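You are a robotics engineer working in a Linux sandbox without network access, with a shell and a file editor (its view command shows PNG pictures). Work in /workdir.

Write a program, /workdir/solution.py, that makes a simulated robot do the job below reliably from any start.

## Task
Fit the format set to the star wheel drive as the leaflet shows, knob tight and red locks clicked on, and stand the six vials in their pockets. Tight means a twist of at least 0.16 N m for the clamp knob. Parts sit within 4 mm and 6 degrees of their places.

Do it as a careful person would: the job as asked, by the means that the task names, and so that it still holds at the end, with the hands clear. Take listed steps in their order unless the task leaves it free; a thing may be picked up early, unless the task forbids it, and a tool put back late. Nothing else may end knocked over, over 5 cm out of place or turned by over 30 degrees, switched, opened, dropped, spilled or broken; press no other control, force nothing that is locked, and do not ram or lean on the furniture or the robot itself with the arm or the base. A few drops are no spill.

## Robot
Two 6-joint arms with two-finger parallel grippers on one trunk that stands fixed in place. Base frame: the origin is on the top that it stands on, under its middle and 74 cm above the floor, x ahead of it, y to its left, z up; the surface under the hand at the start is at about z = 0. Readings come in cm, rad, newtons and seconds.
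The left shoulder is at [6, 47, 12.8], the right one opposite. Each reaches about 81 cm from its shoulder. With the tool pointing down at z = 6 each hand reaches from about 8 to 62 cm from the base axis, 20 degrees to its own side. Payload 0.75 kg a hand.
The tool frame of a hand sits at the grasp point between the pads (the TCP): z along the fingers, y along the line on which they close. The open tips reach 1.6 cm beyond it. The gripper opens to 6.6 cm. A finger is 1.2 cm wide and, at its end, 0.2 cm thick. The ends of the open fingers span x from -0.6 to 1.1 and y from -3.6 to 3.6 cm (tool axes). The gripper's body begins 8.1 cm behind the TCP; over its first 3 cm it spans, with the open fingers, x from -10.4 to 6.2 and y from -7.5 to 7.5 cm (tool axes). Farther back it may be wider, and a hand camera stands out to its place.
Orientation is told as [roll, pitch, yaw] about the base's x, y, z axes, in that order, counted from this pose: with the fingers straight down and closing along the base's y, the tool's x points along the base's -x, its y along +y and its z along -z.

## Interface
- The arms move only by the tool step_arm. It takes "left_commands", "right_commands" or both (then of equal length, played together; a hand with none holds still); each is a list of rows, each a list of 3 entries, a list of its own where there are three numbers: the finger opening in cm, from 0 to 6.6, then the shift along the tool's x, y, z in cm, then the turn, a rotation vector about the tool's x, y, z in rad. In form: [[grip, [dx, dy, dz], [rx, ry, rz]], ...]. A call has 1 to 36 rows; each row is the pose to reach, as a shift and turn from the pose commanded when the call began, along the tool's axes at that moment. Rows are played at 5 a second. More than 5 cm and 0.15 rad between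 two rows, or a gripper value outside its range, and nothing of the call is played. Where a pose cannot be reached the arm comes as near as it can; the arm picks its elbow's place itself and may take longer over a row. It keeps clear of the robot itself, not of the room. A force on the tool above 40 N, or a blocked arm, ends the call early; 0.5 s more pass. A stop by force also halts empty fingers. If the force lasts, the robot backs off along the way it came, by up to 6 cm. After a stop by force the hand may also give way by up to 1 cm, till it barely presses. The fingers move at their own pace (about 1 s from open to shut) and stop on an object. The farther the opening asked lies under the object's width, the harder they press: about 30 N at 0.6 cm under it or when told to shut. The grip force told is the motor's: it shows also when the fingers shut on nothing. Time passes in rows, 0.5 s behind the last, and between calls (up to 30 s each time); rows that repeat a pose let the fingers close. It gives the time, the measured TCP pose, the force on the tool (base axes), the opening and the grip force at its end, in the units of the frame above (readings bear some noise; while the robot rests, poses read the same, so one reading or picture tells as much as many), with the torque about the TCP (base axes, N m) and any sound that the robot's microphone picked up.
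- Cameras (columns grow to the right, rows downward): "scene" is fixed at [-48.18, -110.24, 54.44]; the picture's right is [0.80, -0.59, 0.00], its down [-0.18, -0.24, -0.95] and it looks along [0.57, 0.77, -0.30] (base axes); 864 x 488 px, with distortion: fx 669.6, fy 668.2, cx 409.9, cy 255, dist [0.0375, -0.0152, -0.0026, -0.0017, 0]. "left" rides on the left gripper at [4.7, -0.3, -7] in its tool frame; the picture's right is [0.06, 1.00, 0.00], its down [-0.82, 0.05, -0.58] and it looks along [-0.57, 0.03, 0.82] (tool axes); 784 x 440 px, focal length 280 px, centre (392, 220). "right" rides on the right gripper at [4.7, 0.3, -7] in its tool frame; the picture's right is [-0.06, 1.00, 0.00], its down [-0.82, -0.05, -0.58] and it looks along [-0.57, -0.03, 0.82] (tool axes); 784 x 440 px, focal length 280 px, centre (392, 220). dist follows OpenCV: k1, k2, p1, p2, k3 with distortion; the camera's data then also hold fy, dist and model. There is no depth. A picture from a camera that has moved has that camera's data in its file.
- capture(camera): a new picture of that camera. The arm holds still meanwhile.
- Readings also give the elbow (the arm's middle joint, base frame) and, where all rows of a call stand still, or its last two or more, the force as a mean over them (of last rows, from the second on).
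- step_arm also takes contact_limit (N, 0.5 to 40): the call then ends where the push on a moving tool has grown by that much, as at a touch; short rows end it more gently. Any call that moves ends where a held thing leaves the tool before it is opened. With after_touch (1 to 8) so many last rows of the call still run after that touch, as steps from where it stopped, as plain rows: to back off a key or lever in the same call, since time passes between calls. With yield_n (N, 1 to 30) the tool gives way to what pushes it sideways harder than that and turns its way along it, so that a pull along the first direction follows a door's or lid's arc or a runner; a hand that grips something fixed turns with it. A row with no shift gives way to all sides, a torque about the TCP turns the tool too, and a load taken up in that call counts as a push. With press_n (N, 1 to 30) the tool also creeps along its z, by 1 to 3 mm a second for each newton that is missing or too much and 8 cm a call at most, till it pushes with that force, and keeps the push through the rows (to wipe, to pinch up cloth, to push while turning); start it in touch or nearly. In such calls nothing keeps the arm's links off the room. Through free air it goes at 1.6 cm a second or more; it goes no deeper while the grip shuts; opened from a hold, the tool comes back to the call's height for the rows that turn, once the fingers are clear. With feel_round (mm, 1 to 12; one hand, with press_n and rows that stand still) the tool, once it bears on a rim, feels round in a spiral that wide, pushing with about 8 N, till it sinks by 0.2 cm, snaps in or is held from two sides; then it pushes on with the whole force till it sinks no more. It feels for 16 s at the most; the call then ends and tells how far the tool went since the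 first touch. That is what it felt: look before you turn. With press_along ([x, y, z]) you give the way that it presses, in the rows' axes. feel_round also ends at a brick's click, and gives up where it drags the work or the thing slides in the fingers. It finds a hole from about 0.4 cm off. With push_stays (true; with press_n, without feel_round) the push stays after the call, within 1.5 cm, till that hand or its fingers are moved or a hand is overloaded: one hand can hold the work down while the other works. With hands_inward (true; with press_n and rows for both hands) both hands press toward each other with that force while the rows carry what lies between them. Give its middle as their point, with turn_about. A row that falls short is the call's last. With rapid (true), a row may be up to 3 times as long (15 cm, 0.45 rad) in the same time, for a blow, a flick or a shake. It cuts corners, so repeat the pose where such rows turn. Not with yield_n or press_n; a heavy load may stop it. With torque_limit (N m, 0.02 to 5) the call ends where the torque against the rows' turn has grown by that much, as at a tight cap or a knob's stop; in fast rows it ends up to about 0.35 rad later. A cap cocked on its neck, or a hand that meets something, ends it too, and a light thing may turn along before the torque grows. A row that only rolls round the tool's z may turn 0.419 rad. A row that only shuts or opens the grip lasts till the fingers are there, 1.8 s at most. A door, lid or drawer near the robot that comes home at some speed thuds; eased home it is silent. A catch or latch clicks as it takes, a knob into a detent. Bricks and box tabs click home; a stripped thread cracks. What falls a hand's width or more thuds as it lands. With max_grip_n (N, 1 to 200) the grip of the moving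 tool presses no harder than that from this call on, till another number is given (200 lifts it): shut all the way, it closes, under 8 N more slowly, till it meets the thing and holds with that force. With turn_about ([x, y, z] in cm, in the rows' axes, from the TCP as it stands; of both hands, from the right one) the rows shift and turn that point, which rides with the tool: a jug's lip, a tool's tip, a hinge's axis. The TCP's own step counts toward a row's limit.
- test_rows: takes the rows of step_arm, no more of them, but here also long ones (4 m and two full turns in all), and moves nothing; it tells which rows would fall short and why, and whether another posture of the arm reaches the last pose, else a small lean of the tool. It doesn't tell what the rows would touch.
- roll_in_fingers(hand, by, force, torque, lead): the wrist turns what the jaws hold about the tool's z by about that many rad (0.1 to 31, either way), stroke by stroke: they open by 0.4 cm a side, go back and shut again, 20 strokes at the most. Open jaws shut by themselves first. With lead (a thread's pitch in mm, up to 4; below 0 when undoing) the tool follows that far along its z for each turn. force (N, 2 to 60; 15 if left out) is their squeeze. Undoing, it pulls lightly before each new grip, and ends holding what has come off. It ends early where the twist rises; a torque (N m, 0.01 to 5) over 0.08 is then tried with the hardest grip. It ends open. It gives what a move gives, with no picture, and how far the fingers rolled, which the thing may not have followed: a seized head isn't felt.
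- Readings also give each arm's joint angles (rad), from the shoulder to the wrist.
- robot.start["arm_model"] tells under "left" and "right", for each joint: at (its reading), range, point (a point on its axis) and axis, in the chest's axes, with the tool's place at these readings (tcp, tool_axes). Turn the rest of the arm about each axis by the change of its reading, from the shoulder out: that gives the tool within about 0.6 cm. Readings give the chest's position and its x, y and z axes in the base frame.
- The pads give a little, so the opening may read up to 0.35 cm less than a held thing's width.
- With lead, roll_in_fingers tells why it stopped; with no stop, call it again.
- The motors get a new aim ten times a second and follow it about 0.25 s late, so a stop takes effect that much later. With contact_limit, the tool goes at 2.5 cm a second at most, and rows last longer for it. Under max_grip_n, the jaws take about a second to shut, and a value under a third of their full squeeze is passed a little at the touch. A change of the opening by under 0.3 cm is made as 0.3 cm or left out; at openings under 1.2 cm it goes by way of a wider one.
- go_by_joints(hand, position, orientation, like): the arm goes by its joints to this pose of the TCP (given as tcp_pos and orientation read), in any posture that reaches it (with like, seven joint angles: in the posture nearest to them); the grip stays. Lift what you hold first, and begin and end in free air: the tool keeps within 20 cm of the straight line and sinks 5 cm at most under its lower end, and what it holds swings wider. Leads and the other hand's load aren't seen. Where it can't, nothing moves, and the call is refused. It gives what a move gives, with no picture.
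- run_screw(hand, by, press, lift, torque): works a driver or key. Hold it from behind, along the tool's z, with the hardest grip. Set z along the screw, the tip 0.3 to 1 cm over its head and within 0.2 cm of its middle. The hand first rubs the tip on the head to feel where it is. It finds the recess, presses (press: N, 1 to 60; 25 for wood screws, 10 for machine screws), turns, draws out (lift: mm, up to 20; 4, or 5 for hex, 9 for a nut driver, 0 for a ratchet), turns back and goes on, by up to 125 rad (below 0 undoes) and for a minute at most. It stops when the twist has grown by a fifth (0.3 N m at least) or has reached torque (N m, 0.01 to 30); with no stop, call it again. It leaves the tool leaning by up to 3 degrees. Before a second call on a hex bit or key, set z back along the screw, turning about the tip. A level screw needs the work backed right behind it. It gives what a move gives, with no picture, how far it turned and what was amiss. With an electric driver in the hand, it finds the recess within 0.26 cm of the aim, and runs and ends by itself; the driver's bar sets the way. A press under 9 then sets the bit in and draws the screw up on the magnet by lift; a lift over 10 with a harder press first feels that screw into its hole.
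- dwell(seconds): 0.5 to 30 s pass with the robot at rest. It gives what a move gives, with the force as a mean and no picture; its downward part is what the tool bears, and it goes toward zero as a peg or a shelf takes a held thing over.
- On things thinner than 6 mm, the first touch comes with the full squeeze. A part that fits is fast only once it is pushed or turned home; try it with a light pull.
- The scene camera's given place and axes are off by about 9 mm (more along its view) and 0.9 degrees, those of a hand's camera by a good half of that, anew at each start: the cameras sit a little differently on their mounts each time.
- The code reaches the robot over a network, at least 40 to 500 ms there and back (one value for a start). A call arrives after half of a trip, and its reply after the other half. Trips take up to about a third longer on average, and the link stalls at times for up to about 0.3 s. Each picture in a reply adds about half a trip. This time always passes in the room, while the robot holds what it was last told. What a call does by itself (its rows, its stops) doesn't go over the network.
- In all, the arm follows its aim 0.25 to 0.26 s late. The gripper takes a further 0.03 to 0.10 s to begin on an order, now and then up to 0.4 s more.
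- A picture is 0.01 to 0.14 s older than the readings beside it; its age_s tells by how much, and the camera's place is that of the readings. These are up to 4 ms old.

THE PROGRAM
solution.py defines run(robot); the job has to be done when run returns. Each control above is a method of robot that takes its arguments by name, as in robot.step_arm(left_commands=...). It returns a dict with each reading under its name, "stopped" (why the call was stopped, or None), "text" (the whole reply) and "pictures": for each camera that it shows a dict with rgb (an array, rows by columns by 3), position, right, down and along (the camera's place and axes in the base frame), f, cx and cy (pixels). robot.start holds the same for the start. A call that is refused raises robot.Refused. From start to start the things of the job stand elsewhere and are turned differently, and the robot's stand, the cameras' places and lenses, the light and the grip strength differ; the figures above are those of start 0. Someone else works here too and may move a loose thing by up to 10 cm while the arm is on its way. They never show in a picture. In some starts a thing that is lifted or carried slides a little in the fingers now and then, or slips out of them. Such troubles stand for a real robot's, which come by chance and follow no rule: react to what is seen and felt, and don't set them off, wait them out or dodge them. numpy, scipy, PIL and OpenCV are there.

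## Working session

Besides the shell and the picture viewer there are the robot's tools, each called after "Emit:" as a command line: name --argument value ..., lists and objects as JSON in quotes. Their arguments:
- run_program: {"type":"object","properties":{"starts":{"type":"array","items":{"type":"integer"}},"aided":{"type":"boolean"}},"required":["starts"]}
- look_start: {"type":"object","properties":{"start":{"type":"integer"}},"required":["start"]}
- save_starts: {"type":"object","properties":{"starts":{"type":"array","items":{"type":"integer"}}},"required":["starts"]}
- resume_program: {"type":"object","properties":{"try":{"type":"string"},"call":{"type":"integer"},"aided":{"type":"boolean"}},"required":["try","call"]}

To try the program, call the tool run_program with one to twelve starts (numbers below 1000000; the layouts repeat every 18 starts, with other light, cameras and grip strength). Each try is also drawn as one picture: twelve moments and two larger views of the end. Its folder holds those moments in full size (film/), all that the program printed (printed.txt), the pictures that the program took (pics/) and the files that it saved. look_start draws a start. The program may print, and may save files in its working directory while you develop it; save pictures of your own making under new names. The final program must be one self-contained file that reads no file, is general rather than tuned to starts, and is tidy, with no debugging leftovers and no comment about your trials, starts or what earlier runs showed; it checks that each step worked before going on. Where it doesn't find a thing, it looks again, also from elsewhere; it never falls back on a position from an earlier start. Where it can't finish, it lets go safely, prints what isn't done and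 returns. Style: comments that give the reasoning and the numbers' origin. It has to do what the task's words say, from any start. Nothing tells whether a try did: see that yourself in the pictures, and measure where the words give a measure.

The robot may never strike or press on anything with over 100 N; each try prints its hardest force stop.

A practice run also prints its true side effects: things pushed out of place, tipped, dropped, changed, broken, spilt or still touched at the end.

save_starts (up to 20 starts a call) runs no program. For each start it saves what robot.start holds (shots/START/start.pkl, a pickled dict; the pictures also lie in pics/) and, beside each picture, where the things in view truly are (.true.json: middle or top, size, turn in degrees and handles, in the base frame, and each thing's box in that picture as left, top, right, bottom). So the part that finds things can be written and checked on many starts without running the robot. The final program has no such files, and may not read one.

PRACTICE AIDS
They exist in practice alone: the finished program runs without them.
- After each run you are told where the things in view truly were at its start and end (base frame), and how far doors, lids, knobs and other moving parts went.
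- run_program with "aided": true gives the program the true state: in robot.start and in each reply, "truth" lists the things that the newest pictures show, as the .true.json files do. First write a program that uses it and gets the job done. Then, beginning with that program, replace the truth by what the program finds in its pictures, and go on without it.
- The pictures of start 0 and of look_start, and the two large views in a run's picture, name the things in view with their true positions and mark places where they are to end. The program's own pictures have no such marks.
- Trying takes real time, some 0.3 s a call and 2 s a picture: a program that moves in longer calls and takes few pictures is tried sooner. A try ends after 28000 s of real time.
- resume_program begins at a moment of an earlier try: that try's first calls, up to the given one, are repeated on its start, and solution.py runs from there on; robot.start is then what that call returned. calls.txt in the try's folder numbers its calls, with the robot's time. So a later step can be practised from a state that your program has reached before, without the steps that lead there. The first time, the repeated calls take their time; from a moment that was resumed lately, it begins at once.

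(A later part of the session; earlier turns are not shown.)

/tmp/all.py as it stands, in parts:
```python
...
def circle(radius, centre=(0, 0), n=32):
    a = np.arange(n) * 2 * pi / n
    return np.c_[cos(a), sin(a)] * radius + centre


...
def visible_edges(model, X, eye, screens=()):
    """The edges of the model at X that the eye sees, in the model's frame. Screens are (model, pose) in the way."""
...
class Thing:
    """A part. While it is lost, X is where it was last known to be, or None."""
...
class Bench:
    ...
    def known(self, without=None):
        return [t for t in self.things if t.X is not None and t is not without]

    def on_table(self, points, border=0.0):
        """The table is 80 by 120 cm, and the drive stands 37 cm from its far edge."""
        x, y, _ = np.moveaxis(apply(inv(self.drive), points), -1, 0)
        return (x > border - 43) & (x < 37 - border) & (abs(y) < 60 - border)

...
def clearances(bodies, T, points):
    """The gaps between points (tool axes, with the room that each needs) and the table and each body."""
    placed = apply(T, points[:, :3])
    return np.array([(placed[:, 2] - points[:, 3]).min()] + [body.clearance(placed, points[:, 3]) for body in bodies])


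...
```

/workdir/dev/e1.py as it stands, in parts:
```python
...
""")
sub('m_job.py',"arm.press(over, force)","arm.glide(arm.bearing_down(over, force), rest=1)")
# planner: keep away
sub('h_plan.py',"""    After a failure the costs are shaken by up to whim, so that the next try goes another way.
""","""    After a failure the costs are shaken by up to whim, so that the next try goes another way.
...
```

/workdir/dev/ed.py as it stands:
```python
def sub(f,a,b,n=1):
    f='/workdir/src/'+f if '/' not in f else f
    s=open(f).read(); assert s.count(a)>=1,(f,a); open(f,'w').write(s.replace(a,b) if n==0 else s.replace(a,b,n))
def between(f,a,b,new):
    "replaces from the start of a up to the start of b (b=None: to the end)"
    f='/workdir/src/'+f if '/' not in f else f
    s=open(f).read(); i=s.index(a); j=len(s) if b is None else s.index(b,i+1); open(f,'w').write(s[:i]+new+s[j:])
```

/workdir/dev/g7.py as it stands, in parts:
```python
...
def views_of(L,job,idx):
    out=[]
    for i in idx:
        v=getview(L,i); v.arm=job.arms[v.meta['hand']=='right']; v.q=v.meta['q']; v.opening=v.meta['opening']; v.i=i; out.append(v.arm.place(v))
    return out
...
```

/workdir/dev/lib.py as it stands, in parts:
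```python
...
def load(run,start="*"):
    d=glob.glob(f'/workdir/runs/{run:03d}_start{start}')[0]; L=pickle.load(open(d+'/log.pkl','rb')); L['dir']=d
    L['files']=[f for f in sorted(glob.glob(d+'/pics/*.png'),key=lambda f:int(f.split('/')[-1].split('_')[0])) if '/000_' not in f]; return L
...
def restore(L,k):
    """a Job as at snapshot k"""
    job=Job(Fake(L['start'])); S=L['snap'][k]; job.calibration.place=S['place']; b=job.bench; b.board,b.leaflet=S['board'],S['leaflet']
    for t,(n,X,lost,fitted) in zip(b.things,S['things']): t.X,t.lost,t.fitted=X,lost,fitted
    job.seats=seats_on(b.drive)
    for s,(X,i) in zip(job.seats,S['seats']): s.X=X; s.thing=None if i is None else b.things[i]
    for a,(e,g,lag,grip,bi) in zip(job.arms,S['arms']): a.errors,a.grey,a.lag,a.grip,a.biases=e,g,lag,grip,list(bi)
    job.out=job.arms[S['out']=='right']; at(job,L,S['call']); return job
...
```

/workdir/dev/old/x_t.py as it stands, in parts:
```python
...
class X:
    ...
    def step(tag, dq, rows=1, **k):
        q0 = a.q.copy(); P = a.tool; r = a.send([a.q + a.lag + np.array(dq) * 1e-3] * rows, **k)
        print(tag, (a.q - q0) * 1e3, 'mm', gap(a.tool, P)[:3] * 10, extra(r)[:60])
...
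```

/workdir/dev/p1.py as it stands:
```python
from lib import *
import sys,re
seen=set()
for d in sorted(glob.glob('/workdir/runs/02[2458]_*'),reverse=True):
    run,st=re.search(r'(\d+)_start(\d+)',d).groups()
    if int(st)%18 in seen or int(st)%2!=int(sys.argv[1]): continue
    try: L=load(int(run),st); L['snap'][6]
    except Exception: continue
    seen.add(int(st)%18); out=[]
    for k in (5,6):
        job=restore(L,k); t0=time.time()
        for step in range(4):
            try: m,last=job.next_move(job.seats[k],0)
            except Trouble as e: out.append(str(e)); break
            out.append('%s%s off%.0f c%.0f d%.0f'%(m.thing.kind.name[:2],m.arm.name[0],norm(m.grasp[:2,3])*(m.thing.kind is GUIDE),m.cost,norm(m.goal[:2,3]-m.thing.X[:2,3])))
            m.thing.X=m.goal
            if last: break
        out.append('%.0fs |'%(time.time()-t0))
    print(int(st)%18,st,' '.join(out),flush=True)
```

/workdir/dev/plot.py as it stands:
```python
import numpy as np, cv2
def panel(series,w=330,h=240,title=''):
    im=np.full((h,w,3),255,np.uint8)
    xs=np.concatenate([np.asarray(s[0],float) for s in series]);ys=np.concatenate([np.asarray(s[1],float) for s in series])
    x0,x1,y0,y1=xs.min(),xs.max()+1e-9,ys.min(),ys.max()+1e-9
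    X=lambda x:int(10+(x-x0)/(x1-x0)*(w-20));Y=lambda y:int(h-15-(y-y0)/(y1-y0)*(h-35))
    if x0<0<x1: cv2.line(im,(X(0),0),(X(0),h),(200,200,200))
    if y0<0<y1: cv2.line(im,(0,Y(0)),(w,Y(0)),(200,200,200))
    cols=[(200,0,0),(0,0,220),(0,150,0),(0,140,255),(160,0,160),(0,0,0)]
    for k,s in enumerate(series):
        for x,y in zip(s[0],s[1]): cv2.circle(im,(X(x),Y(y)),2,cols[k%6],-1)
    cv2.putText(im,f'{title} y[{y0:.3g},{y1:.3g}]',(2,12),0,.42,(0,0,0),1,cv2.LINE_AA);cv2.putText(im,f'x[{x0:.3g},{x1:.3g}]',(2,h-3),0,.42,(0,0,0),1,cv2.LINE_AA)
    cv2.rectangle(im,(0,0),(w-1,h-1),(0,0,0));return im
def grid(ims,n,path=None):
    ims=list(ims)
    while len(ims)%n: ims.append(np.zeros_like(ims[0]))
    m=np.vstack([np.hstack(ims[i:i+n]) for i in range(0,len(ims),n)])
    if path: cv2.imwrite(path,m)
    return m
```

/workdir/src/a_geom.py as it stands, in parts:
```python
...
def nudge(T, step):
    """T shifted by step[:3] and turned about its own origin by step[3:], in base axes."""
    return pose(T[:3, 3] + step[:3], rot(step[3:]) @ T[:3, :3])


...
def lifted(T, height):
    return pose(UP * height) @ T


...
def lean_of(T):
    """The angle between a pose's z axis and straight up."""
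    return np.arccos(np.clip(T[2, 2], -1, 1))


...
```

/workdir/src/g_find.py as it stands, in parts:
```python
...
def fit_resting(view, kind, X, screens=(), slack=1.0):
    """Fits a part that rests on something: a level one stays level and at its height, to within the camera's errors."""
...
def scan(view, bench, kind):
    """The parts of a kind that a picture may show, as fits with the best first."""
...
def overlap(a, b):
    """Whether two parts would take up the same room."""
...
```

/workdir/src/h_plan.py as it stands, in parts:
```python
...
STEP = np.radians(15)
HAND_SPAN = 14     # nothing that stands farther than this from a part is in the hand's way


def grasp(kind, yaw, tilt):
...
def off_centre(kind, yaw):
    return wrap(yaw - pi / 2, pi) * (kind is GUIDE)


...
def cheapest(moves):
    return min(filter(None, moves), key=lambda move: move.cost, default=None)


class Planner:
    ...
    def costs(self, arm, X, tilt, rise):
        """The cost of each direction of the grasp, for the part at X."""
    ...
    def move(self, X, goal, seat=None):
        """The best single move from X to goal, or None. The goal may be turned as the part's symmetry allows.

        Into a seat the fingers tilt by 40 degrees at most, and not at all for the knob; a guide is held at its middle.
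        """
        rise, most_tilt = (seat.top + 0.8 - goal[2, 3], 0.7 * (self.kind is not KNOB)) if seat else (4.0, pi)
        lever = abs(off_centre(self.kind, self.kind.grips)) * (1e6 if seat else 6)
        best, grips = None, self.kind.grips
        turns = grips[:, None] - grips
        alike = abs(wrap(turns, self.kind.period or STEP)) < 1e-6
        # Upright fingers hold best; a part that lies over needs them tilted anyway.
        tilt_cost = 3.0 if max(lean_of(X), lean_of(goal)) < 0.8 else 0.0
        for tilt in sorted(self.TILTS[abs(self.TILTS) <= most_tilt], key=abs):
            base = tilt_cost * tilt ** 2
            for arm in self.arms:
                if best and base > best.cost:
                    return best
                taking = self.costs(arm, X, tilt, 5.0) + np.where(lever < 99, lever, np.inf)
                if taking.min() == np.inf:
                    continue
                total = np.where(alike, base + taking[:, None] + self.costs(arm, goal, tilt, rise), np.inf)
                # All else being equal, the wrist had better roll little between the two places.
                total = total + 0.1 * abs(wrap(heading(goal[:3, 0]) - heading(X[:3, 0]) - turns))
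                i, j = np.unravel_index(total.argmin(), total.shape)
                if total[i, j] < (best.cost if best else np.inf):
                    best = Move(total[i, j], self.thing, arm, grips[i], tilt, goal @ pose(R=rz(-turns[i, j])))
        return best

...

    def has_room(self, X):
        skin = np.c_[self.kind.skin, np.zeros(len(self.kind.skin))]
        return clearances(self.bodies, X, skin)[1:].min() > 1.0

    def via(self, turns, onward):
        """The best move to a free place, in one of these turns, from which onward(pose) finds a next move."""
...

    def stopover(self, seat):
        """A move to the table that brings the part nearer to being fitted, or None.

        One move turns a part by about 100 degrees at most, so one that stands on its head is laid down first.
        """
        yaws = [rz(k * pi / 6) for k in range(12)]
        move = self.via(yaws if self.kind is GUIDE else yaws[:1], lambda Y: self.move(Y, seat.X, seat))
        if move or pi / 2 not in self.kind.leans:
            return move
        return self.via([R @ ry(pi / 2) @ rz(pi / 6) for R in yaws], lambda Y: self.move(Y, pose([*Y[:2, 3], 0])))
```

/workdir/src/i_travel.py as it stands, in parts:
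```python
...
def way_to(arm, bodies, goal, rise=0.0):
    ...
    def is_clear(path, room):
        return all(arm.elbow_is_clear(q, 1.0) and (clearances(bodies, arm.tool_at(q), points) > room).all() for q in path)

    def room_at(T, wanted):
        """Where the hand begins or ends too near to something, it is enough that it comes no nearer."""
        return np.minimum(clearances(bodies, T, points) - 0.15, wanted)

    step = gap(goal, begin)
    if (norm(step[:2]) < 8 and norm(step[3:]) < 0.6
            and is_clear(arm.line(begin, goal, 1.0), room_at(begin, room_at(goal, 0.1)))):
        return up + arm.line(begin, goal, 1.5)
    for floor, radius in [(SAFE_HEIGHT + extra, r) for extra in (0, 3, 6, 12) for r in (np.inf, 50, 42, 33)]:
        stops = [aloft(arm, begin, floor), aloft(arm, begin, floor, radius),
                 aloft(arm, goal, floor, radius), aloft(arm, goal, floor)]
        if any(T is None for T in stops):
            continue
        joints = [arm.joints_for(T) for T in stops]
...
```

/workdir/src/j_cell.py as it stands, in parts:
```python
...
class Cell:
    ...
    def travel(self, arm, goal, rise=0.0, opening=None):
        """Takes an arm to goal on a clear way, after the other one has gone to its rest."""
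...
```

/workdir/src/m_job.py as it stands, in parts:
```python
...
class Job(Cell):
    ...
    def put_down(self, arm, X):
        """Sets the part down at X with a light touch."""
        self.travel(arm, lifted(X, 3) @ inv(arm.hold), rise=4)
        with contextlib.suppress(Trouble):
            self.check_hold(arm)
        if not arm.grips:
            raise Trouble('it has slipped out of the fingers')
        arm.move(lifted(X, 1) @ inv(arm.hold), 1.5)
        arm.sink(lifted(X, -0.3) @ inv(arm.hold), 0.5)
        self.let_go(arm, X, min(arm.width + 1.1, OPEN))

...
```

View /workdir/runs/028_start113/film.png

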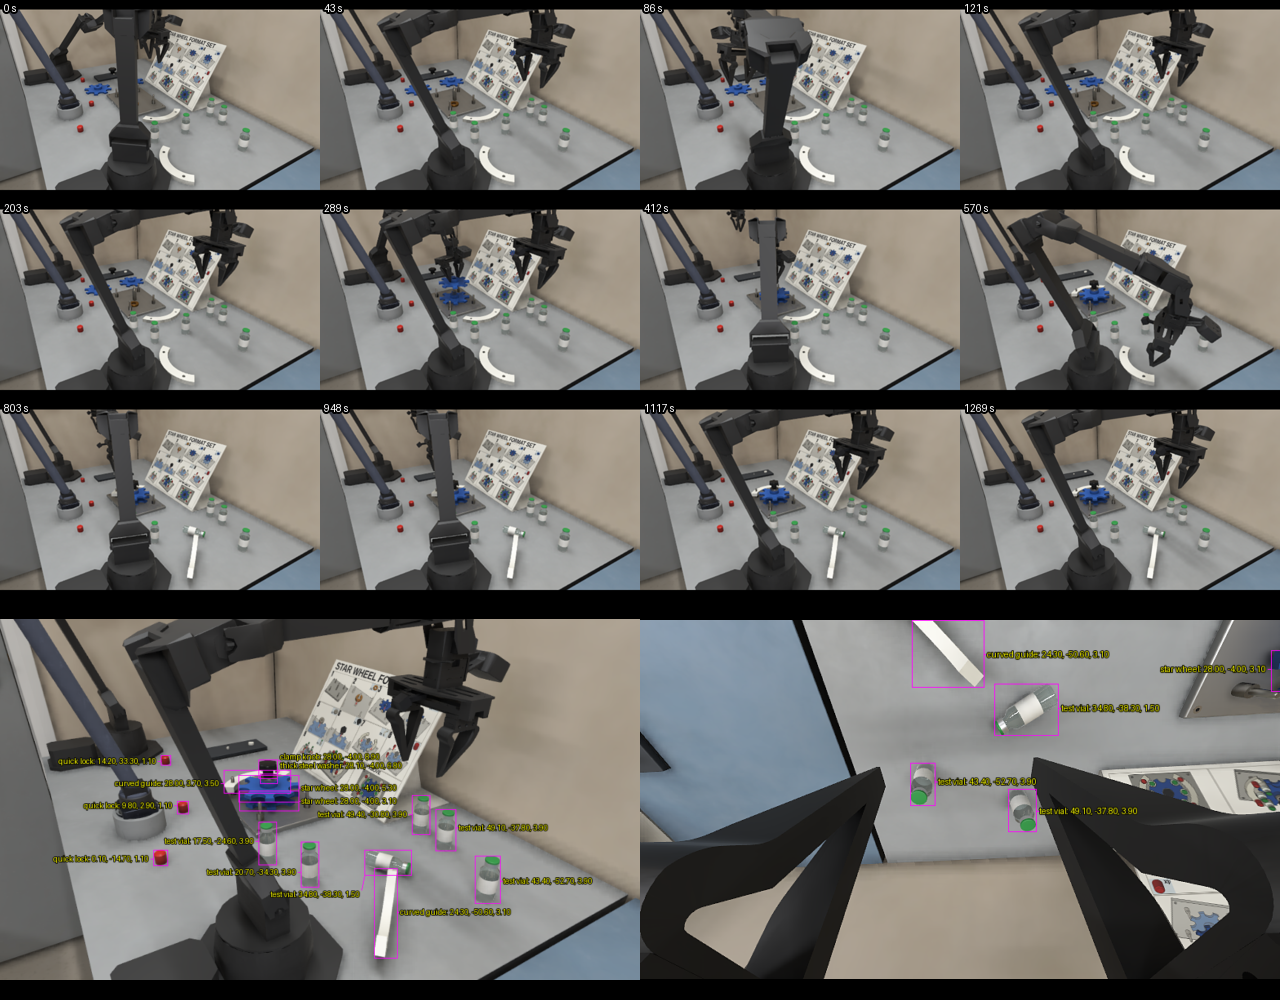

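```bash
cd /workdir; grep -h "take.*guide" runs/02[2458]_start{5,23,41,113,59,77,95}/out.txt 2>/dev/null; for s in 3 6 7 13; do for d in runs/02[2458]_start*; do st=${d##*start}; if [ $((st%18)) = $s ]; then echo "## $d"; grep -A2 "take.*guide" $d/out.txt | grep -v "^--" | cut -c1-200| head -12; fi; done; done 2>/dev/null | head -90
```

```text
 take c247 p59 guide r tilt 10 cost 9 at [32.2 -24.6 0.0] to [28.3 5.4 2.8] seen [-2.2 -1.3 -0.2 0.1 0.0 -0.5] down [0.7 -1.1 0.7] open 2.57
 take c271 p64 guide r tilt -10 cost 16 at [17.3 -47.8 0.0] to [9.5 -10.5 0.0] seen [0.1 0.4 0.0 0.0 0.0 -0.1] down [0.3 -0.8 -1.1] open 2.54
 take c289 p67 guide r tilt 0 cost 7 at [9.5 -10.5 0.0] to [28.3 -13.4 2.8] seen [-0.6 -2.0 0.2 -0.1 -0.0 0.5] down [0.1 -0.0 0.0] open 2.57
 take c247 p58 guide r tilt 10 cost 9 at [32.1 -24.9 0.1] to [28.4 5.3 2.8] seen [-1.1 0.4 -0.5 0.4 -0.1 -0.3] down [0.2 0.3 -0.1] open 2.59
 take c271 p63 guide r tilt 10 cost 16 at [17.2 -47.8 0.1] to [9.5 -10.5 0.0] seen [0.6 -8.0 -0.6 -0.3 -0.2 5.0] down [-0.1 -0.2 -0.2] open 2.54
 take c379 p102 guide r tilt 10 cost 38 at [28.5 6.2 1.5] to [29.0 -25.5 0.0] seen [0.0 0.0 0.0 0.0 0.0 0.0] down [1.4 -2.0 16.8] open 3.78
 take c397 p107 guide r tilt 10 cost 34 at [28.7 5.8 1.5] to [29.0 -25.5 0.0] seen [0.0 0.0 0.0 0.0 0.0 0.0] down [-0.3 -0.6 19.7] open 3.78
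 take c415 p112 guide r tilt 10 cost 42 at [28.9 5.9 1.5] to [29.0 -25.5 0.0] seen [0.0 0.0 0.0 0.0 0.0 0.0] down [0.3 -0.5 19.7] open 3.78
 take c433 p116 guide r tilt 20 cost 43 at [29.0 5.9 1.5] to [29.0 -25.5 0.0] seen [0.0 0.0 0.0 0.0 0.0 0.0] down [-17.8 -21.3 69.6] open 6.59
 take c462 p127 guide r tilt 10 cost 34 at [28.6 5.1 1.6] to [9.5 -10.5 0.0] seen [0.0 0.0 0.0 0.0 0.0 0.0] down [-15.3 3.9 73.5] open 6.59
 take c468 p129 guide r tilt 10 cost 35 at [28.7 5.0 1.6] to [9.5 -10.5 0.0] seen [0.0 0.0 0.0 0.0 0.0 0.0] down [-12.2 5.4 71.4] open 6.59
## runs/024_start39
 take c251 p61 guide r tilt 20 cost 14 at [31.8 -26.3 0.0] to [17.0 19.5 0.0] seen [1.2 -1.2 -0.2 -0.0 0.1 0.0] down [-0.5 -1.5 -0.4] open 2.58
  hold p62 q0.73 0.73 [-0.5 -0.1 -0.3 -0.7 -0.0 -0.3] open 2.58 z 2.53
  near p64  q0.89 n112 [0.3 -0.7 -0.2 -0.1 -0.2 -0.0]
 take c269 p64 guide l tilt 0 cost 6 at [17.0 19.5 0.0] to [33.0 10.2 2.8] seen [0.7 1.2 0.7 0.1 -0.2 -0.3] down [-1.8 0.9 -0.4] open 2.58
  hold p65 q0.72 0.72 [-0.9 -0.1 0.3 0.5 0.1 1.5] open 2.58 z 6.60
  aim q0.00 n0 [0.0 0.0 0.0]
 take c293 p69 guide r tilt 0 cost 9 at [31.3 -14.3 0.0] to [32.9 -8.5 2.8] seen [-1.2 -0.7 -0.0 -0.0 0.0 -0.0] down [-0.1 0.5 -0.3] open 2.58
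  hold p70 q0.85 0.86 [-0.7 0.1 -0.2 -0.1 -0.1 0.2] open 2.58 z 6.98
  aim q0.81 n16 [-0.1 0.2 -0.0]
## runs/022_start6
 take c266 p61 guide r tilt 0 cost 8 at [38.1 -26.5 0.0] to [20.0 3.0 0.0] seen [-0.5 0.6 -0.2 -0.1 0.0 0.3] down [0.0 -0.4 -0.3] open 2.58
  hold p62 q0.90 0.90 [-0.2 -0.3 -0.1 -0.3 0.1 0.1] open 2.58 z 2.54
  near p64  q0.91 n122 [-0.3 0.1 0.3 -0.0 0.2 0.1]
 take c283 p64 guide l tilt 10 cost 6 at [20.0 3.0 0.0] to [38.6 4.5 2.8] seen [1.1 -0.7 0.3 0.1 0.1 -0.2] down [0.0 -1.2 -0.0] open 2.58
  hold p65 q0.83 0.83 [-0.1 0.2 -0.0 0.1 -0.1 -0.6] open 2.58 z 6.73
  aim q0.00 n0 [0.0 0.0 0.0]
 take c305 p69 guide r tilt 0 cost 11 at [37.4 -35.7 0.0] to [20.0 3.0 0.0] seen [-0.6 1.1 0.1 -0.0 -0.0 -0.3] down [0.9 1.1 0.6] open 2.58
  hold p70 q0.89 0.89 [-0.1 -0.1 -0.0 -0.3 -0.2 0.2] open 2.58 z 2.35
  near p72  q0.92 n116 [-0.1 -0.2 -0.0 -0.1 -0.2 -0.1]
 take c323 p72 guide r tilt 0 cost 6 at [20.0 3.0 0.0] to [38.3 -14.3 2.8] seen [0.6 -0.6 0.1 -0.1 -0.0 -0.1] down [1.2 -0.0 0.7] open 2.58
  hold p73 q0.85 0.85 [-0.2 -0.2 -0.1 -0.2 -0.1 0.8] open 2.58 z 6.68
  aim q0.00 n0 [0.0 0.0 0.0]
## runs/025_start60
 take c280 p61 guide r tilt 0 cost 9 at [38.1 -26.5 0.0] to [18.5 1.5 0.0] seen [0.1 0.3 0.0 0.0 -0.1 0.1] down [0.2 -0.8 -0.4] open 2.59
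  hold p62 q0.89 0.89 [-0.3 -0.5 -0.2 -0.3 -0.0 0.3] open 2.59 z 2.80
  near p64  q0.92 n119 [0.1 -0.2 -0.1 0.0 -0.0 -0.0]
 take c298 p64 guide l tilt 10 cost 6 at [18.5 1.5 0.0] to [38.6 4.4 2.8] seen [0.5 1.9 0.2 -0.0 0.1 -0.5] down [-0.3 1.4 0.2] open 2.59
  hold p65 q0.84 0.84 [-0.3 0.2 0.1 0.5 0.0 0.4] open 2.58 z 6.81
  aim q0.00 n0 [0.0 0.0 0.0]
 take c321 p69 guide r tilt 0 cost 11 at [37.4 -35.7 0.0] to [18.5 1.5 0.0] seen [0.2 0.9 0.0 -0.0 0.0 -0.1] down [1.3 -1.2 0.6] open 2.58
  hold p70 q0.82 0.83 [-0.4 0.2 0.1 -0.2 -0.1 1.0] open 2.56 z 2.49
  near p72  q0.91 n112 [0.0 -0.3 -0.2 -0.1 -0.1 -0.1]
 take c339 p72 guide r tilt 10 cost 6 at [18.5 1.5 0.0] to [38.3 -14.3 2.8] seen [1.8 0.6 0.1 0.1 -0.0 -0.2] down [-0.2 2.3 4.5] open 2.59
  hold p73 q0.87 0.88 [-0.0 -0.4 -0.1 0.1 -0.0 1.2] open 2.58 z 6.66
  aim q0.00 n0 [0.0 0.0 0.0]
## runs/028_start114
 take c270 p62 guide r tilt 0 cost 9 at [38.3 -26.5 0.0] to [20.0 3.0 0.0] seen [-1.1 0.2 -0.1 0.1 0.0 0.0] down [-0.3 0.7 -0.0] open 2.59
  hold p63 q0.93 0.93 [-0.3 -0.4 -0.1 -0.4 -0.0 0.1] open 2.59 z 2.84
  near p65  q0.93 n116 [-0.3 0.0 0.0 -0.0 0.1 0.1]
 take c287 p65 guide l tilt 10 cost 6 at [20.0 3.0 0.0] to [38.8 4.4 2.8] seen [1.2 0.0 0.2 0.1 -0.0 0.3] down [0.7 -0.6 -1.2] open 2.59
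  hold p66 q0.87 0.87 [-0.1 0.1 0.4 0.2 -0.1 -0.6] open 2.59 z 6.74
  aim q0.00 n0 [0.0 0.0 0.0]
 take c310 p70 guide r tilt 0 cost 12 at [37.6 -35.8 0.0] to [20.0 3.0 0.0] seen [-0.6 1.0 0.1 -0.0 -0.0 -0.3] down [1.7 -0.1 0.5] open 2.59
  hold p71 q0.85 0.85 [-0.6 0.3 0.3 0.0 -0.1 1.1] open 2.59 z 2.34
  near p73  q0.94 n111 [-0.2 -0.2 0.0 -0.1 -0.1 -0.0]
 take c328 p73 guide r tilt 0 cost 6 at [20.0 3.0 0.0] to [38.5 -14.4 2.8] seen [1.0 0.4 0.2 -0.1 -0.1 -0.4] down [1.1 -0.5 -0.3] open 2.59
  hold p74 q0.86 0.86 [0.0 -0.4 0.1 -0.1 -0.1 0.9] open 2.59 z 6.65
  aim q0.00 n0 [0.0 0.0 0.0]
## runs/022_start7
 take c281 p64 guide r tilt -10 cost 11 at [33.7 -24.7 0.0] to [14.0 1.5 0.0] seen [0.7 -0.1 0.0 -0.0 -0.0 0.0] down [-0.1 0.0 0.2] open 2.58
  hold p65 q0.90 0.90 [-0.1 -0.2 0.3 -0.2 -0.1 -0.1] open 2.58 z 2.48
  near p67  q0.95 n107 [-0.1 0.0 -0.0 -0.1 -0.1 0.1]
 take c298 p67 guide l tilt 10 cost 7 at [14.0 1.5 0.0] to [38.0 5.4 2.8] seen [1.5 0.2 0.1 0.0 -0.1 -0.1] down [1.6 -0.3 -0.7] open 2.58
  hold p68 q0.83 0.83 [0.5 0.2 0.1 0.2 -0.0 0.1] open 2.58 z 6.73
  aim q0.00 n0 [0.0 0.0 0.0]
 take c321 p72 guide r tilt 0 cost 6 at [38.3 -32.1 0.0] to [38.1 -13.4 2.8] seen [0.1 0.4 -0.3 0.3 0.0 0.0] down [-0.5 -0.9 -1.3] open 2.58
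  hold p73 q0.79 0.79 [-0.0 -0.2 -0.0 -0.0 -0.1 0.1] open 2.58 z 6.85
  aim q0.00 n0 [0.0 0.0 0.0]
## runs/025_start61
 take c285 p64 guide r tilt 20 cost 14 at [38.4 -32.3 0.1] to [29.0 16.5 0.0] seen [-0.1 2.4 -1.3 1.3 0.4 0.5] down [0.5 -0.3 -0.5] open 2.57
  hold p65 q0.74 0.74 [-0.6 -0.2 0.2 -0.4 0.1 0.2] open 2.57 z 2.35
  near p67  q0.90 n108 [-0.0 -0.2 0.2 -0.1 -0.2 0.0]
 take c302 p67 guide l tilt 0 cost 6 at [29.0 16.5 0.0] to [38.2 5.3 2.8] seen [2.7 1.1 0.4 0.1 -0.2 -1.2] down [0.5 0.4 -1.5] open 2.57
  hold p68 q0.80 0.81 [0.1 0.2 -0.1 -0.0 0.0 0.1] open 2.57 z 6.77
  aim q0.00 n0 [0.0 0.0 0.0]
 take c325 p72 guide r tilt 0 cost 6 at [33.9 -24.7 0.0] to [38.3 -13.4 2.8] seen [-0.2 -0.3 0.3 -0.2 -0.1 -0.2] down [0.5 -0.1 -0.0] open 2.57
  hold p73 q0.87 0.87 [0.1 -0.2 -0.2 -0.3 -0.0 0.2] open 2.57 z 6.65
  aim q0.00 n0 [0.0 0.0 0.0]
## runs/022_start13
 take c303 p74 guide l tilt 20 cost 10 at [12.5 -12.7 0.0] to [38.1 5.3 2.8] seen [0.3 0.6 -0.0 0.0 -0.1 0.1] down [0.5 1.0 -0.8] open 2.58
  hold p75 q0.86 0.86 [-0.2 0.1 -0.2 0.1 -0.1 0.4] open 2.58 z 6.53
  aim q0.00 n0 [0.0 0.0 0.0]
 take c326 p79 guide r tilt 0 cost 11 at [40.9 -32.7 0.0] to [20.0 -18.0 0.0] seen [-0.9 0.3 0.3 0.0 -0.1 -0.0] down [0.8 -0.2 -1.3] open 2.58
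  hold p80 q0.81 0.81 [-0.3 0.0 -0.0 -0.1 -0.2 0.6] open 2.58 z 2.85
  near p82  q0.93 n110 [-0.0 0.1 0.2 0.0 -0.2 0.1]
 take c344 p82 guide r tilt 0 cost 6 at [20.0 -18.0 0.0] to [38.0 -13.5 2.8] seen [0.6 -0.1 0.1 -0.0 -0.1 0.4] down [-1.5 0.9 0.5] open 2.58
  hold p83 q0.79 0.80 [-0.5 -0.5 0.1 0.0 -0.0 0.0] open 2.58 z 6.57
  aim q0.67 n11 [-0.3 0.5 -0.0]
## runs/025_start67
 take c262 p61 guide l tilt 20 cost 9 at [12.6 -12.7 0.0] to [38.3 5.3 2.8] seen [0.8 -1.1 0.2 -0.2 -0.1 -0.1] down [0.3 -3.8 4.1] open 2.57
  hold p62 q0.87 0.87 [0.2 0.4 0.3 -0.8 -0.0 -3.0] open 2.57 z 6.55
  aim q0.00 n10 [0.0 0.0 0.0]
 take c284 p66 guide r tilt 0 cost 11 at [41.0 -32.9 0.0] to [20.0 -18.0 0.0] seen [-1.8 1.9 0.1 -0.1 -0.1 0.2] down [0.2 -0.4 0.5] open 2.59
  hold p67 q0.77 0.77 [-0.6 0.3 1.9 -0.1 -3.1 1.0] open 2.57 z 2.68
  near p69  q0.93 n110 [0.1 0.2 -0.0 0.1 -0.0 0.0]
 take c302 p69 guide r tilt 0 cost 6 at [20.0 -18.0 0.0] to [38.1 -13.5 2.8] seen [-1.1 -1.3 0.2 0.0 -0.1 -0.3] down [1.0 -0.1 0.4] open 2.59
  hold p70 q0.66 0.67 [-0.1 -0.3 -0.3 -0.0 -0.0 0.6] open 2.59 z 6.75
  aim q0.00 n0 [0.0 0.0 0.0]
## runs/028_start121
```

```bash
cd /workdir/dev; cat ed.py; cp -r ../src /tmp/src_ctx8; python3 - <<'EOF'
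from ed import *
sub('h_plan.py', '''        Into a seat the fingers tilt by 40 degrees at most, and not at all for the knob; a guide is held at its middle.
        """
        rise, most_tilt = (seat.top + 0.8 - goal[2, 3], 0.7 * (self.kind is not KNOB)) if seat else (4.0, pi)
        lever = abs(off_centre(self.kind, self.kind.grips)) * (1e6 if seat else 6)
''', '''        Into a seat the fingers tilt by 40 degrees at most, and not at all for the knob.
        """
        rise, most_tilt = (seat.top + 0.8 - goal[2, 3], 0.7 * (self.kind is not KNOB)) if seat else (4.0, pi)
        # A guide that is held off its middle may swing down. So it is only slid like that, till all else has failed.
        anywhere = not seat and (norm(gap(goal, X)[:3]) < SLIDE and norm(gap(goal, X)[3:]) < 0.3 or self.whim > 2)
        lever = abs(off_centre(self.kind, self.kind.grips)) * (6 if anywhere else 1e6)
''')
sub('h_plan.py', '''    def stopover(self, seat):
''', '''    def slide(self):
        """The best short move of a guide to where the fingers can get at its middle, or None."""
        X, moves = self.thing.X, []
        middle = abs(off_centre(GUIDE, GUIDE.grips)) < 0.01
        for length, turn in ((3, 0), (5, 0), (5, -0.25), (5, 0.25), (7, 0)):
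            for shift in circle(length, n=12):
                halfway, Y = (nudge(X, np.r_[shift, 0, 0, 0, turn] * s) for s in (0.5, 1))
                if self.bench.on_table(Y[:3, 3], 8) and self.has_room(Y) and self.has_room(halfway, 0.3):
                    onward = min(self.costs(arm, Y, tilt, 5.0)[middle].min() for arm in self.arms for tilt in (-0.35, 0, 0.35))
                    move = onward < np.inf and self.move(X, Y)
                    if move:
                        move.cost += onward + 10     # 10 is about what the rest of the way costs
                        moves.append(move)
        return cheapest(moves)

    def stopover(self, seat):
''')
sub('h_plan.py', '''        if move or pi / 2 not in self.kind.leans:
            return move
''', '''        if not move and self.kind is GUIDE:
            return self.slide()
        if move or pi / 2 not in self.kind.leans:
            return move
''')
sub('h_plan.py', '''    def has_room(self, X):
        skin = np.c_[self.kind.skin, np.zeros(len(self.kind.skin))]
        return clearances(self.bodies, X, skin)[1:].min() > 1.0
''', '''    def has_room(self, X, room=1.0):
        skin = np.c_[self.kind.skin, np.zeros(len(self.kind.skin))]
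        return clearances(self.bodies, X, skin)[1:].min() > room
''')
sub('h_plan.py', '''HAND_SPAN = 14     # nothing that stands farther than this from a part is in the hand's way
''', '''HAND_SPAN = 14     # nothing that stands farther than this from a part is in the hand's way
SLIDE = 8          # a shorter move goes straight and low, where there is room
''')
sub('i_travel.py', "norm(step[:2]) < 8 and", "norm(step[:2]) < SLIDE and")
EOF
(python3 p1.py 0 > /tmp/p0.txt 2>&1 & python3 p1.py 1 > /tmp/p1.txt 2>&1; wait); cat /tmp/p0.txt /tmp/p1.txt | sort -n
```

```text
def sub(f,a,b,n=1):
    f='/workdir/src/'+f if '/' not in f else f
    s=open(f).read(); assert s.count(a)>=1,(f,a); open(f,'w').write(s.replace(a,b) if n==0 else s.replace(a,b,n))
def between(f,a,b,new):
    "replaces from the start of a up to the start of b (b=None: to the end)"
    f='/workdir/src/'+f if '/' not in f else f
    s=open(f).read(); i=s.index(a); j=len(s) if b is None else s.index(b,i+1); open(f,'w').write(s[:i]+new+s[j:])
0 36 gur off0 c9 d30 0s | gur off0 c6 d19 0s |
1 37 gur off0 c9 d27 gul off0 c6 d18 6s | gur off0 c6 d23 0s |
2 56 gur off0 c11 d40 gul off0 c6 d20 5s | gur off0 c6 d11 0s |
3 39 gur off0 c12 d49 gul off0 c6 d26 6s | gur off0 c9 d6 0s |
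4 40 gur off0 c9 d38 gul off0 c6 d20 9s | gur off0 c10 d8 3s |
5 113 gur off0 c9 d30 0s | gur off8 c18 d7 gur off0 c7 d38 2s |
6 114 gur off0 c9 d35 gul off0 c6 d19 7s | gur off4 c10 d7 gur off0 c6 d14 2s |
7 61 gur off0 c13 d55 gul off0 c6 d27 5s | gur off0 c6 d12 0s |
8 116 gur off0 c12 d45 gul off0 c8 d22 5s | gur off0 c6 d12 0s |
9 117 gur off0 c11 d32 gul off0 c8 d30 6s | gur off0 c7 d36 0s |
10 46 gur off0 c10 d36 gul off0 c6 d26 10s | gur off0 c8 d27 0s |
11 11 gur off0 c11 d60 gul off0 c8 d25 10s | gur off0 c7 d22 0s |
12 120 gur off0 c9 d27 gul off0 c6 d19 8s | gur off0 c6 d22 0s |
13 121 gul off0 c10 d31 0s | gur off0 c16 d25 gur off0 c6 d19 2s |
14 140 gur off0 c10 d36 gul off0 c6 d20 7s | gur off0 c6 d19 0s |
15 123 gur off0 c10 d32 gul off0 c6 d21 5s | gur off0 c6 d23 0s |
16 70 gur off0 c8 d36 gul off0 c6 d20 23s | gur off0 c6 d32 0s |
17 71 gur off0 c8 d39 gul off0 c6 d23 9s | gur off0 c8 d33 0s |
```

```bash
cd /workdir/dev; python3 - <<'EOF'
from ed import *
between('h_plan.py', '    def slide(self):', '    def stopover(self, seat):', '''    def slide(self):
        """The best short move of a guide to where the fingers get at its middle much better, or None."""
        def middle_cost(Y):
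            middle = abs(off_centre(GUIDE, GUIDE.grips)) < 0.01
            return min(self.costs(arm, Y, tilt, 5.0)[middle].min() for arm in self.arms for tilt in (-0.35, 0, 0.35))

        X, moves = self.thing.X, []
        for length, turn in ((3, 0), (5, 0), (5, -0.25), (5, 0.25), (7, 0)) if middle_cost(X) > 6 else ():
            for shift in circle(length, n=12):
                halfway, Y = (nudge(X, np.r_[shift, 0, 0, 0, turn] * s) for s in (0.5, 1))
                move = (self.bench.on_table(Y[:3, 3], 8) and self.has_room(Y) and self.has_room(halfway, 0.3)
                        and middle_cost(Y) < middle_cost(X) / 2 and self.move(X, Y))
                if move:
                    move.cost += middle_cost(Y) + 5     # 5 is about what it then costs to set it in
                    moves.append(move)
        return cheapest(moves)

''')
sub('h_plan.py', '''        move = self.via(yaws if self.kind is GUIDE else yaws[:1], lambda Y: self.move(Y, seat.X, seat))
        if not move and self.kind is GUIDE:
            return self.slide()
''', '''        move = self.via(yaws if self.kind is GUIDE else yaws[:1], lambda Y: self.move(Y, seat.X, seat))
        if self.kind is GUIDE:
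            return cheapest([move, self.slide()])
''')
sub('m_job.py', '''        self.travel(arm, lifted(X, 3) @ inv(arm.hold), rise=4)
        with''', '''        # A guide that is held off its middle stays low, so that its far end can't swing down far.
        height = 1.5 if norm(inv(arm.hold)[:2, 3]) > 3 else 3.5
        self.travel(arm, lifted(X, height) @ inv(arm.hold), rise=height + 0.5)
        with''')
EOF
sed -i 's/lifted(X, height) @ inv(arm.hold), rise=height + 0.5/lifted(X, height) @ inv(arm.hold), rise=height * 4 \/ 3/; s/height = 1.5 if norm(inv(arm.hold)\[:2, 3\]) > 3 else 3.5/height = 1.5 if norm(inv(arm.hold)[:2, 3]) > 3 else 3/' ../src/m_job.py; grep -n "height" ../src/m_job.py | head
(python3 p1.py 0 > /tmp/p0.txt 2>&1 & python3 p1.py 1 > /tmp/p1.txt 2>&1; wait); cat /tmp/p0.txt /tmp/p1.txt | sort -n
```

```text
87:        height = 1.5 if norm(inv(arm.hold)[:2, 3]) > 3 else 3
88:        self.travel(arm, lifted(X, height) @ inv(arm.hold), rise=height * 4 / 3)
149:        def over(height):
150:            return lifted(goal, height - goal[2, 3]) @ inv(arm.hold)
168:            # The arm's height alone doesn't tell, as the part may have been pushed up between the fingers.
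210:        centred = norm(apply(arm.hold, [[0, 0, 0], [0, 0, KNOB.height]])[:, :2], axis=1).max() < 0.25
0 36 gur off0 c9 d30 0s | gur off0 c6 d19 0s |
1 37 gur off0 c9 d27 gul off0 c6 d18 4s | gur off0 c6 d23 0s |
2 56 gur off0 c11 d40 gul off0 c6 d20 4s | gur off0 c6 d11 0s |
3 39 gur off0 c12 d49 gul off0 c6 d26 5s | gur off0 c9 d6 0s |
4 40 gur off0 c9 d38 gul off0 c6 d20 10s | gur off0 c10 d8 3s |
5 113 gur off0 c9 d30 0s | gur off8 c13 d7 gur off0 c7 d38 2s |
6 114 gur off0 c9 d35 gul off0 c6 d19 6s | gur off4 c10 d7 gur off0 c6 d14 5s |
7 61 gur off0 c13 d55 gul off0 c6 d27 4s | gur off0 c6 d12 0s |
8 116 gur off0 c12 d45 gul off0 c8 d22 4s | gur off0 c6 d12 0s |
9 117 gur off0 c11 d32 gul off0 c8 d30 5s | gur off0 c7 d36 0s |
10 46 gur off0 c10 d36 gul off0 c6 d26 10s | gur off0 c8 d27 0s |
11 11 gur off0 c11 d60 gul off0 c8 d25 8s | gur off0 c7 d22 0s |
12 120 gur off0 c9 d27 gul off0 c6 d19 6s | gur off0 c6 d22 0s |
13 121 gul off0 c10 d31 0s | gur off4 c11 d7 gur off0 c6 d16 5s |
14 140 gur off0 c10 d36 gul off0 c6 d20 6s | gur off0 c6 d19 0s |
15 123 gur off0 c10 d32 gul off0 c6 d21 4s | gur off0 c6 d23 0s |
16 70 gur off0 c8 d36 gul off0 c6 d20 18s | gur off0 c6 d32 0s |
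17 71 gur off0 c8 d39 gul off0 c6 d23 7s | gur off0 c8 d33 0s |
```

```bash
cd /workdir/dev; sed -i 's/rise=height \* 4 \/ 3/rise=height + 1/' ../src/m_job.py; cat g7.py; cat g8.py; cat > q1.py <<'EOF'
from lib import *
from g7 import views_of
EOF
```

```text
from lib import *
import sys
def views_of(L,job,idx):
    out=[]
    for i in idx:
        v=getview(L,i); v.arm=job.arms[v.meta['hand']=='right']; v.q=v.meta['q']; v.opening=v.meta['opening']; v.i=i; out.append(v.arm.place(v))
    return out
if __name__=='__main__':
  for st,kind,p,first in (('23',WHEEL,[35,9.1,2.2],206),('28',GUIDE,[21.6,2.7,1.3],76),('33',LOCK,[16,-10.5,1.3],195)):
    L=load(23,st); job=restore(L,-1); b=job.bench; p=np.array(p)
    V=[v for v in views_of(L,job,range(first,len(L['views']))) if v.shows(v.project(p[None]))[0] and b.in_sight(p[None],v.eye)[0]][:9]
    for v in V:
        t0=time.time(); F=[f for f in scan(v,b,kind) if norm(Thing(kind,f.X).middle-p)<4]
        print(st,v.i,round(norm(v.eye-p)),'%.1fs'%(time.time()-t0),[(Thing(kind,f.X).middle.round(1).tolist(),round(lean_of(f.X)*57.3),round(f.quality,2),f.count) for f in F[:2]])
from lib import *
from g7 import views_of
from data import NAMES
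from t3 import true_middle
import sys,resource
cv2.setNumThreads(1)
for a in sys.argv[1:]:
    run,st=a.split('_'); L=load(int(run),st); job=restore(L,0); b=job.bench
    n=sum(m['call']<=L['snap'][0]['call'] for m in L['views']); V=views_of(L,job,range(n)); truth=[]
    for v in V: truth+=[t for t in v.meta['truth'] or [] if t['name'] in NAMES and not any(t['centre']==u['centre'] for u in truth)]
    b.things=[Thing(k) for k in KINDS for _ in range(k.count)]; out=[]
    for kind in KINDS:
        update(b,V,kind); T=[t for t in truth if NAMES[t['name']] is kind]
        for t in b.loose(kind):
            d=min([norm(t.middle-true_middle(u)) for u in T]) if t.X is not None else None
            out.append(kind.name[:2]+('MISSING' if d is None else '%.1f'%d if d<1.5 else '??%s'%t.middle.round()))
    print(a,' '.join(out),'rss',resource.getrusage(0).ru_maxrss//1024,'cpu',round(time.process_time()),flush=True)
```

```bash
cd /workdir/dev; cat > q1.py <<'EOF'
from lib import *
from g7 import views_of
L=load(28,113); job=restore(L,6); b=job.bench
V=views_of(L,job,range(64,88))
screens=b.screens()
for v in V:
    for f in scan(v,b,GUIDE):
        sc=[(PLATE[:-4],b.drive)]+[(t.kind.solid,t.X) for t in b.known() if t.fitted or t.kind is not GUIDE]
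        g=fit_resting(v,GUIDE,f.X,sc)
        a,c=len(visible_edges(GUIDE.model,g.X,v.eye,sc)),len(visible_edges(GUIDE.model,g.X,v.eye))
        print(v.i,g.X[:3,3].round(1),'lean %.0f'%(57.3*lean_of(g.X)),'scan %.2f/%d refit %.2f/%d'%(f.score,f.count,g.score,g.count),'visible %.2f'%(a/c), 'overlap',[t.kind.name for t in b.known() if t.fitted and overlap(Thing(GUIDE,g.X),t)])
EOF
python3 q1.py
```

```text
73 [20.8  1.1  1.2] lean 0 scan 0.49/110 refit 0.44/57 visible 0.57 overlap []
75 [35.1  2.7  2.7] lean 1 scan 0.68/136 refit 0.72/105 visible 0.86 overlap ['guide']
75 [32.3  4.6  2.7] lean 0 scan 0.64/181 refit 0.75/138 visible 0.78 overlap ['guide']
75 [27.8  6.8  1.5] lean 0 scan 0.52/246 refit 0.84/55 visible 0.21 overlap []
76 [28.4  5.5  2.7] lean 1 scan 0.79/209 refit 0.95/118 visible 0.57 overlap ['guide']
76 [24.7  5.1  2.4] lean 1 scan 0.59/166 refit 0.94/49 visible 0.45 overlap ['guide']
76 [21.5  3.2  2.3] lean 6 scan 0.54/146 refit 0.92/34 visible 0.75 overlap ['guide']
76 [30.8  5.4  2.6] lean 1 scan 0.53/246 refit 0.58/120 visible 0.51 overlap ['guide']
82 [34.7  2.5  2.7] lean 12 scan 0.59/183 refit 0.50/163 visible 0.91 overlap ['guide']
82 [36.4 -1.6  2.1] lean 13 scan 0.52/242 refit 0.49/194 visible 0.81 overlap ['guide']
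87 [30.2  5.1  2.7] lean 1 scan 0.65/225 refit 0.66/226 visible 1.00 overlap ['guide']
87 [28.5  5.1  2.3] lean 5 scan 0.63/223 refit 0.77/108 visible 0.25 overlap ['guide']
87 [25.2  4.5  2.2] lean 9 scan 0.55/223 refit 0.29/73 visible 0.38 overlap []
```

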